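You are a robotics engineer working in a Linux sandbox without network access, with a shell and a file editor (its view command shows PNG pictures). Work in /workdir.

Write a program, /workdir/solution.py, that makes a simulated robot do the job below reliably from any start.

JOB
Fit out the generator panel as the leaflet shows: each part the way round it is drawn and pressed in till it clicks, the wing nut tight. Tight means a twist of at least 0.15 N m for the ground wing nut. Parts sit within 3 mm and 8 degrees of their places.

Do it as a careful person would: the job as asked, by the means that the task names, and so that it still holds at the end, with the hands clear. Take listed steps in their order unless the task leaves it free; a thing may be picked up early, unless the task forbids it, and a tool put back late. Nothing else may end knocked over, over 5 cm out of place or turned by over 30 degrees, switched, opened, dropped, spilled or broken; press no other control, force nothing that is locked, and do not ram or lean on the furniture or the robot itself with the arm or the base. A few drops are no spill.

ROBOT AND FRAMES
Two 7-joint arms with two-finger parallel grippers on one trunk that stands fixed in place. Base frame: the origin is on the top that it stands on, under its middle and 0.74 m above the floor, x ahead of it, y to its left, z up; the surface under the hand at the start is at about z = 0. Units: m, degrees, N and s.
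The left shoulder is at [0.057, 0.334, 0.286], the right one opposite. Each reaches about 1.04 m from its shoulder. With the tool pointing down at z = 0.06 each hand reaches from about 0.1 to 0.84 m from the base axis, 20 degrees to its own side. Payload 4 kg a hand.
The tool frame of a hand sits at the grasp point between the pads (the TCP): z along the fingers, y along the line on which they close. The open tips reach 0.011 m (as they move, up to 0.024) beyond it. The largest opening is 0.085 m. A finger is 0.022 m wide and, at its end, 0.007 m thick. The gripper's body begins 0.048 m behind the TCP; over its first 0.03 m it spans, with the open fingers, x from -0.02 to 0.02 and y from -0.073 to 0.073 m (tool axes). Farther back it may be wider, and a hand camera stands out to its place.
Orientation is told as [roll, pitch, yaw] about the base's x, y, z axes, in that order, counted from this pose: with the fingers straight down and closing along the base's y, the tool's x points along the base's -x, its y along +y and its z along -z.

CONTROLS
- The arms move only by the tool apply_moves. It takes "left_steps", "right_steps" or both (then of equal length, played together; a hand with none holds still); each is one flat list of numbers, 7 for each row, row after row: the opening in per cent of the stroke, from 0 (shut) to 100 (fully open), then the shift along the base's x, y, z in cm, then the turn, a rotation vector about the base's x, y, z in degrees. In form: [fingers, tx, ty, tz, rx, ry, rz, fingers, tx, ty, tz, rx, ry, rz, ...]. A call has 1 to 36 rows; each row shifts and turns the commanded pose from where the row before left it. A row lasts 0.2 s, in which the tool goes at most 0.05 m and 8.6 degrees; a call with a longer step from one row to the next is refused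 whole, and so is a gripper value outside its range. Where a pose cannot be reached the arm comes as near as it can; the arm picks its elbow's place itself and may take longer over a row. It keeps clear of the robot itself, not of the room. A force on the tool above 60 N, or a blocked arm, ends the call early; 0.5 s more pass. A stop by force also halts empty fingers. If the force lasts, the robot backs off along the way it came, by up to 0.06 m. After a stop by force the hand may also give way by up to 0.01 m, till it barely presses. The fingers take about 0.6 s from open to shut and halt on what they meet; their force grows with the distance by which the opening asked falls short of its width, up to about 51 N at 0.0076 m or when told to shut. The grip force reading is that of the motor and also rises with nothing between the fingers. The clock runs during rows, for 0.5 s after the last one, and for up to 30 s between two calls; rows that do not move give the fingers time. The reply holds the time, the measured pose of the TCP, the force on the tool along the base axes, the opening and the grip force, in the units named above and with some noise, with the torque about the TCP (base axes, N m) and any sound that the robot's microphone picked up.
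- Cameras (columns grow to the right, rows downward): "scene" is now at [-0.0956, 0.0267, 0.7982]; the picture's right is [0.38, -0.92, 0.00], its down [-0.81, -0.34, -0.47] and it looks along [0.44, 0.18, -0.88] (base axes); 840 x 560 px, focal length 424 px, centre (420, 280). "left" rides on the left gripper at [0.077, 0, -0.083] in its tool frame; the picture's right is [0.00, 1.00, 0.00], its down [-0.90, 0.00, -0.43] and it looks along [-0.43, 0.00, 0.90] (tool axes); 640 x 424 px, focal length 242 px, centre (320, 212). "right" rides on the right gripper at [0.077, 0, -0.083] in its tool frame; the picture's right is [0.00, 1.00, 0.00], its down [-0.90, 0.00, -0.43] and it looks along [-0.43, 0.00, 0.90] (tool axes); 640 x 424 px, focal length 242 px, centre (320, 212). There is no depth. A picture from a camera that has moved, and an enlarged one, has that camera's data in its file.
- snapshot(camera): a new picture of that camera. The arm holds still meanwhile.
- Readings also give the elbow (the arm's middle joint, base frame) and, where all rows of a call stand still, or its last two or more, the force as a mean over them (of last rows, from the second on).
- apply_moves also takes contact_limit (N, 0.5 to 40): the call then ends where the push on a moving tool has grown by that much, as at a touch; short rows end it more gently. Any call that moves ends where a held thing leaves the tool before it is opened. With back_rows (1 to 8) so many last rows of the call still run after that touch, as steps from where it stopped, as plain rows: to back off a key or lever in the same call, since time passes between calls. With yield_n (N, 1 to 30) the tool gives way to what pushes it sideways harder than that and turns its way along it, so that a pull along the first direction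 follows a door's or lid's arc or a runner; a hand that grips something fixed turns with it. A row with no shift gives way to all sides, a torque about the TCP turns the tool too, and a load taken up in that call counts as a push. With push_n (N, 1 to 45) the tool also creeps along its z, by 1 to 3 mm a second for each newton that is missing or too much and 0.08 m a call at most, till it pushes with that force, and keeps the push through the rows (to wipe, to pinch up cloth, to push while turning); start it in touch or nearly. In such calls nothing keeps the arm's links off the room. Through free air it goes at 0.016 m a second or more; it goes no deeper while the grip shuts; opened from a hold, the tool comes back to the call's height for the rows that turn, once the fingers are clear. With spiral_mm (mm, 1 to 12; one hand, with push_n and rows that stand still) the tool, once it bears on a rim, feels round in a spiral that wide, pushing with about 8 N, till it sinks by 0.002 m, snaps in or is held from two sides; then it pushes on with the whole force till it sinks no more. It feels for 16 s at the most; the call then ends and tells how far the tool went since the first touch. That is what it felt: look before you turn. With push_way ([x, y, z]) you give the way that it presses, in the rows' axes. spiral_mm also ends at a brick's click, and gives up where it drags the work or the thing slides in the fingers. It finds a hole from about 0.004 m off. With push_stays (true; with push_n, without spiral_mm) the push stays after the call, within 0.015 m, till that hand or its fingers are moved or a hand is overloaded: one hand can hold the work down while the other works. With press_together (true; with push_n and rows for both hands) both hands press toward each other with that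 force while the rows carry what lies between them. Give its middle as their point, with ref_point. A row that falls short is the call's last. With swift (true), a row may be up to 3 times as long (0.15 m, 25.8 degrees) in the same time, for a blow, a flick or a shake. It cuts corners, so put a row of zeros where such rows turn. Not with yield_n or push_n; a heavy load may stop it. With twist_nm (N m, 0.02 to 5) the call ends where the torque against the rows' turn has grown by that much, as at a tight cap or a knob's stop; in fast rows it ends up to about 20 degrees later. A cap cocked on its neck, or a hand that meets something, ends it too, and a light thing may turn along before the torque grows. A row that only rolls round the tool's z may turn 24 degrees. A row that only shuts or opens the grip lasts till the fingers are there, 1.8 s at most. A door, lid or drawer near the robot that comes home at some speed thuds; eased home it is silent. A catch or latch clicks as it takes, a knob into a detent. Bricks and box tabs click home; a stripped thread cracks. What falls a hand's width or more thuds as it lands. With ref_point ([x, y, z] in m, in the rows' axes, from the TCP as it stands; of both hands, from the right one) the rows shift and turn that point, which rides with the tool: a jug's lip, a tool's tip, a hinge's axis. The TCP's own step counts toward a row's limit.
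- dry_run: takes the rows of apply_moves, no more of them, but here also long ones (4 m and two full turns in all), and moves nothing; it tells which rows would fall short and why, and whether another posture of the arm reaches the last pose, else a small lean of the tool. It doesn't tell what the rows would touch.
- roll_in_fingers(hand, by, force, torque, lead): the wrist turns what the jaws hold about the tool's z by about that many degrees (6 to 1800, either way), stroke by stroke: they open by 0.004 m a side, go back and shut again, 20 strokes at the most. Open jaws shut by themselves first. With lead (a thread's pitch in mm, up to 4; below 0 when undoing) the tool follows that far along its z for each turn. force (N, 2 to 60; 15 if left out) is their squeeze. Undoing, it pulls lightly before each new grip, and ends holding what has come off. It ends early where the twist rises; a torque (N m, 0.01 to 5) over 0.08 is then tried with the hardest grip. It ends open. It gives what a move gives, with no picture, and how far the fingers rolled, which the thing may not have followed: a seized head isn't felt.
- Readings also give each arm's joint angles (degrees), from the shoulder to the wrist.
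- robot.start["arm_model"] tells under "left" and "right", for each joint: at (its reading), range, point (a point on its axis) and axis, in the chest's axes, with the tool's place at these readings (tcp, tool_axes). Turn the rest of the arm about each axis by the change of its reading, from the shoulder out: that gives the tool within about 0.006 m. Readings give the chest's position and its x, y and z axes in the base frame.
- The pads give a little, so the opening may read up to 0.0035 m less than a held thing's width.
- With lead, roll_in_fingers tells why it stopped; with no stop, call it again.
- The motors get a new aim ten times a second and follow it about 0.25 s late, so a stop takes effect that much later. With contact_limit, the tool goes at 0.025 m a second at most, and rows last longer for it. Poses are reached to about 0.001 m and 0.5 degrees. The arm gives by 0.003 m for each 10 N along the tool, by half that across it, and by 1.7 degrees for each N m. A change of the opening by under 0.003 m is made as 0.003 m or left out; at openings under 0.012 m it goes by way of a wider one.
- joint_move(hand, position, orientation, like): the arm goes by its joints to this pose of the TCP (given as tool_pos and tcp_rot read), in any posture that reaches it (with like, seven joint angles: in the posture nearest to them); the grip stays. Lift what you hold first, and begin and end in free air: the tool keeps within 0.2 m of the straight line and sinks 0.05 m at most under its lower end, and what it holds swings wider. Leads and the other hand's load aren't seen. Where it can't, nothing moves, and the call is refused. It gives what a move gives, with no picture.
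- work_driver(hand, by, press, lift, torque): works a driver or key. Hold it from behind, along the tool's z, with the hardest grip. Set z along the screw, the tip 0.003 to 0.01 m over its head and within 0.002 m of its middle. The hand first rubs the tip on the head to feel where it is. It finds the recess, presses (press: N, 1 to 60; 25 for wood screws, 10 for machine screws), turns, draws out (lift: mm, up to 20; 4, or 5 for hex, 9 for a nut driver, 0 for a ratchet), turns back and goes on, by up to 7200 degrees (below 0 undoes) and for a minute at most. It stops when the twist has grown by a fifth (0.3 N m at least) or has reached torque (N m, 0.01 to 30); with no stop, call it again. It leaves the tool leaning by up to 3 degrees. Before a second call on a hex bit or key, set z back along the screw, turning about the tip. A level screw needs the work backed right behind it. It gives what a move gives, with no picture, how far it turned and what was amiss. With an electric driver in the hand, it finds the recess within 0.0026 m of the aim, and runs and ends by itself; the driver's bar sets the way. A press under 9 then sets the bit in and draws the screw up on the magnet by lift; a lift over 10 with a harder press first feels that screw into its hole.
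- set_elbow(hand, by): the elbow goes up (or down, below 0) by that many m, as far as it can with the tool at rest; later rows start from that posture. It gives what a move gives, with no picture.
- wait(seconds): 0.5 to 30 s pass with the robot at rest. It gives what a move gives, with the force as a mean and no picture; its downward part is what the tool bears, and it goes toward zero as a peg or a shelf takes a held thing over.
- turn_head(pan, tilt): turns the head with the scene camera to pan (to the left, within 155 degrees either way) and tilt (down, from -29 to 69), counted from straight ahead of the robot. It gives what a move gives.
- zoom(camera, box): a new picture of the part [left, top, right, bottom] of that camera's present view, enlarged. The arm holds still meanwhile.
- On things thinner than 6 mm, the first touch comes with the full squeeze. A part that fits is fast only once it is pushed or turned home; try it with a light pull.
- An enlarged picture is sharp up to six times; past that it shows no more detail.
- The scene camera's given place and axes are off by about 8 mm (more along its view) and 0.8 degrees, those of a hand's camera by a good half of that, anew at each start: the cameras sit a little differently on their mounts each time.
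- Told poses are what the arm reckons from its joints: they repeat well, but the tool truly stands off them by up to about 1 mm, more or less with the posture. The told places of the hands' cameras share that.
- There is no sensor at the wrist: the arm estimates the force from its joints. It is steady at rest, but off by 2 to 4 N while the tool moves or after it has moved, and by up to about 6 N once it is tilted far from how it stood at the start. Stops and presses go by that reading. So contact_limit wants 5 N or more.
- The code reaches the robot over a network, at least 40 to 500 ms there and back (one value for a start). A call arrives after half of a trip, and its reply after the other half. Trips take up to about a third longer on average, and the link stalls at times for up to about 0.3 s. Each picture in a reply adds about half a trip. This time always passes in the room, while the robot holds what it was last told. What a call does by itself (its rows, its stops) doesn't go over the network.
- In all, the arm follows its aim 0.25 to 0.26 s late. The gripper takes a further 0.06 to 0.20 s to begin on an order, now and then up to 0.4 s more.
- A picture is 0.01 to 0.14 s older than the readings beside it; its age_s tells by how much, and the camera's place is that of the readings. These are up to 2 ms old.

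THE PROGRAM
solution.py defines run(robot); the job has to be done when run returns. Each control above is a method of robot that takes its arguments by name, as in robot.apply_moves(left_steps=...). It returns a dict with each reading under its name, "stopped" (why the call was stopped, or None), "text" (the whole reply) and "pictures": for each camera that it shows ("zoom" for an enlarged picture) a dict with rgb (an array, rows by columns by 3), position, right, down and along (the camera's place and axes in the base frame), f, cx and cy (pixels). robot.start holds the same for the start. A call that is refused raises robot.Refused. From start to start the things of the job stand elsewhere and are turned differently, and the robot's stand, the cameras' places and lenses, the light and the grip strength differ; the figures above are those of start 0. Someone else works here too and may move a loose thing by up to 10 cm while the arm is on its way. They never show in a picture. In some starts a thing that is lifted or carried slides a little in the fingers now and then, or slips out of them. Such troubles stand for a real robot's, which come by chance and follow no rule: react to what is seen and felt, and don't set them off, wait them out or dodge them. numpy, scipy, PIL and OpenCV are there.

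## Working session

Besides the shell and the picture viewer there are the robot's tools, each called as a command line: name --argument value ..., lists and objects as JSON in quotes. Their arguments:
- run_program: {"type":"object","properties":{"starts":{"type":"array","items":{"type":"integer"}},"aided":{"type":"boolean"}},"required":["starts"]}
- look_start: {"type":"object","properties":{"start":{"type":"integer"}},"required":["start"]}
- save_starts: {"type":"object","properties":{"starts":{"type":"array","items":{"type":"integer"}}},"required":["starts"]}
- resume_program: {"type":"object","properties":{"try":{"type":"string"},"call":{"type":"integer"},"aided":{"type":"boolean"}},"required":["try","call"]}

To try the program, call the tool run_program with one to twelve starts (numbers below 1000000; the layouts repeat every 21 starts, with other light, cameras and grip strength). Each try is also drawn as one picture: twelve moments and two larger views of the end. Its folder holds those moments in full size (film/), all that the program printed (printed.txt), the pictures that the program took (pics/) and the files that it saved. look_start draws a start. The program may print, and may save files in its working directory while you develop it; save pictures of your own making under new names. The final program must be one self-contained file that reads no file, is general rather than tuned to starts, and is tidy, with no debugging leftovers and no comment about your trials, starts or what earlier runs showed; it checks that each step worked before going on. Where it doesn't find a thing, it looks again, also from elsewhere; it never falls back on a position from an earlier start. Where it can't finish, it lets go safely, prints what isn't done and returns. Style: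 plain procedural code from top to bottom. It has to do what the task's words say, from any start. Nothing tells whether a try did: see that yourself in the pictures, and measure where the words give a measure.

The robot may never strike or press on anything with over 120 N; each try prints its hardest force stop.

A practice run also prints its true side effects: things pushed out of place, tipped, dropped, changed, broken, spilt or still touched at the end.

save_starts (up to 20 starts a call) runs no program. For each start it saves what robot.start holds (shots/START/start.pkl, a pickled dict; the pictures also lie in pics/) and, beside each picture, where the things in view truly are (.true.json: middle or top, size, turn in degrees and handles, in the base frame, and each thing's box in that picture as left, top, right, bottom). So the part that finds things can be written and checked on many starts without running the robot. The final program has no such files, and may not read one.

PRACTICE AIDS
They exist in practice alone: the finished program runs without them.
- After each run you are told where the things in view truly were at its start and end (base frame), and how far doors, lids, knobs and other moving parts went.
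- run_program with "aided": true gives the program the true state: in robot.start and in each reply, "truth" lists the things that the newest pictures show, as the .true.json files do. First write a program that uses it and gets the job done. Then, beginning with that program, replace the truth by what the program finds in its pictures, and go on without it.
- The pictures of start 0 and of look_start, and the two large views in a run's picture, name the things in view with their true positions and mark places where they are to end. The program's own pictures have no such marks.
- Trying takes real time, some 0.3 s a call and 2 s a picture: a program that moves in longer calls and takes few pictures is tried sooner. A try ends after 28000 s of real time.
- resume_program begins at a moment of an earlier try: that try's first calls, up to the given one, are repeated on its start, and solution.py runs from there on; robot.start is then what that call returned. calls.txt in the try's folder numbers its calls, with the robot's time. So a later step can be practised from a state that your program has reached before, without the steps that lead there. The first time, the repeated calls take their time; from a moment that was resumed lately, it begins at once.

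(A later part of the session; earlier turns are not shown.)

View /workdir/tmp/end46.png

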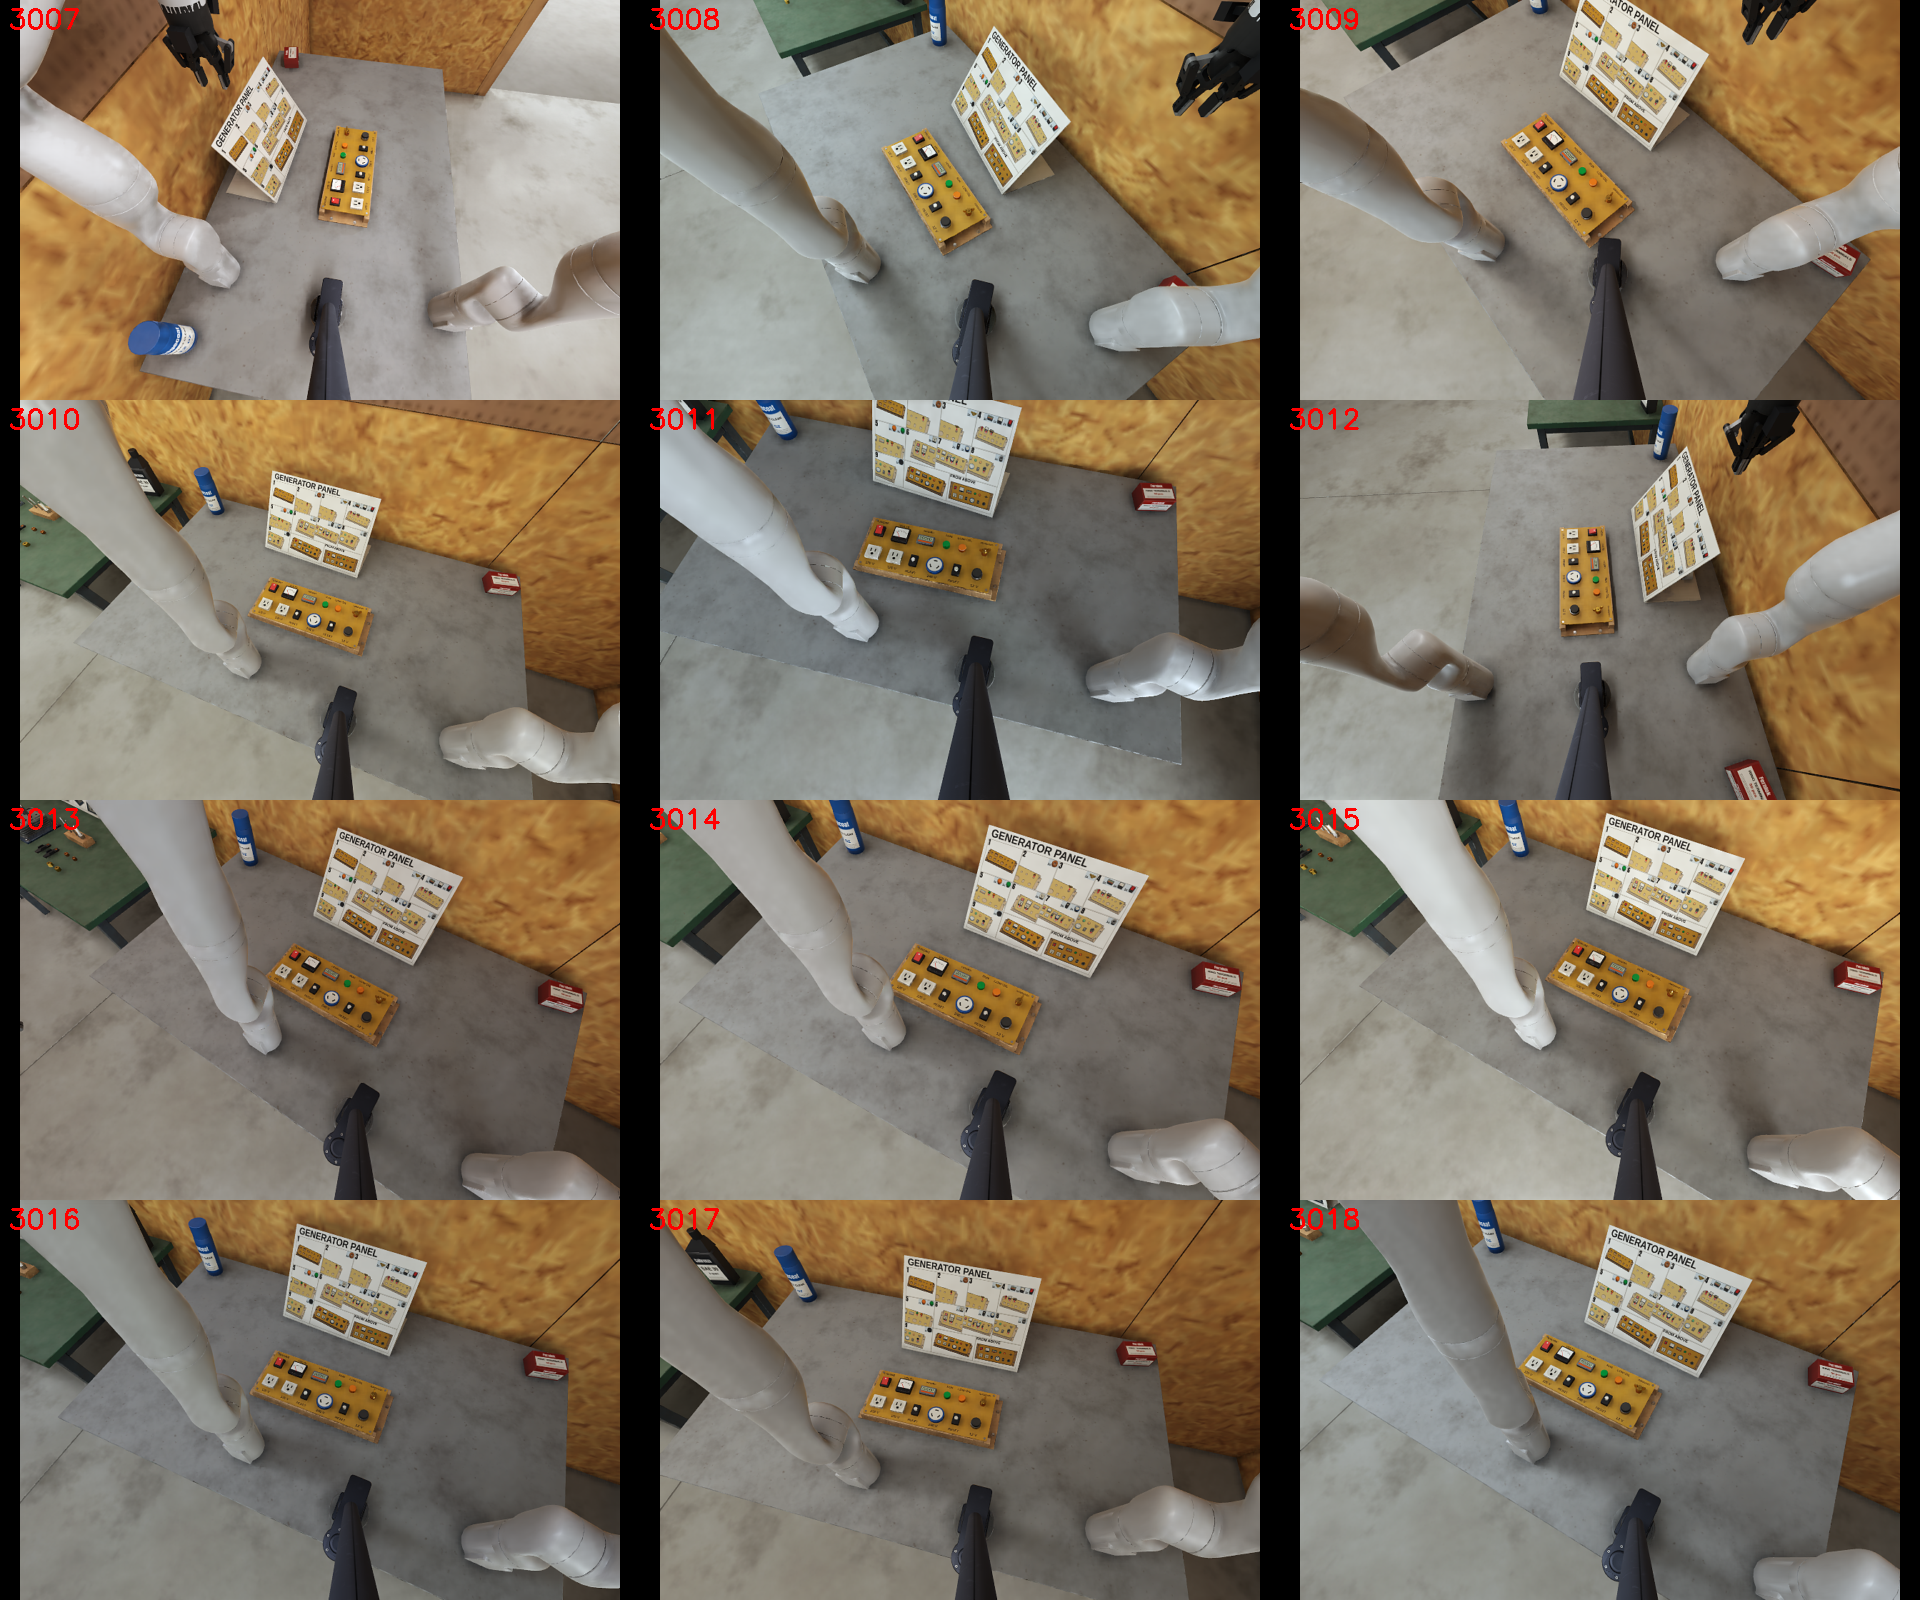

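View /workdir/runs/046_start3017/film.png

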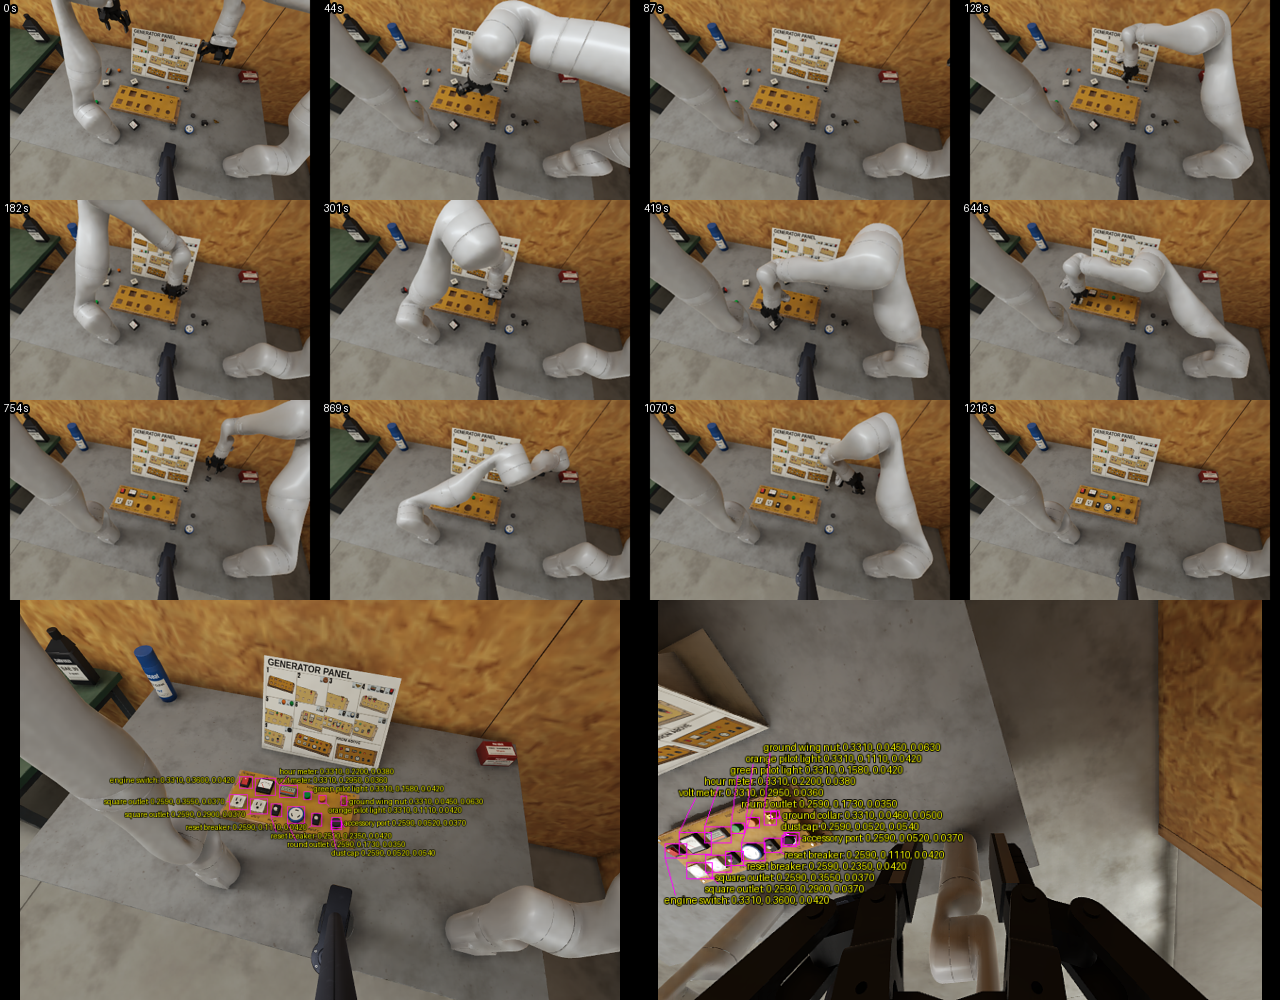

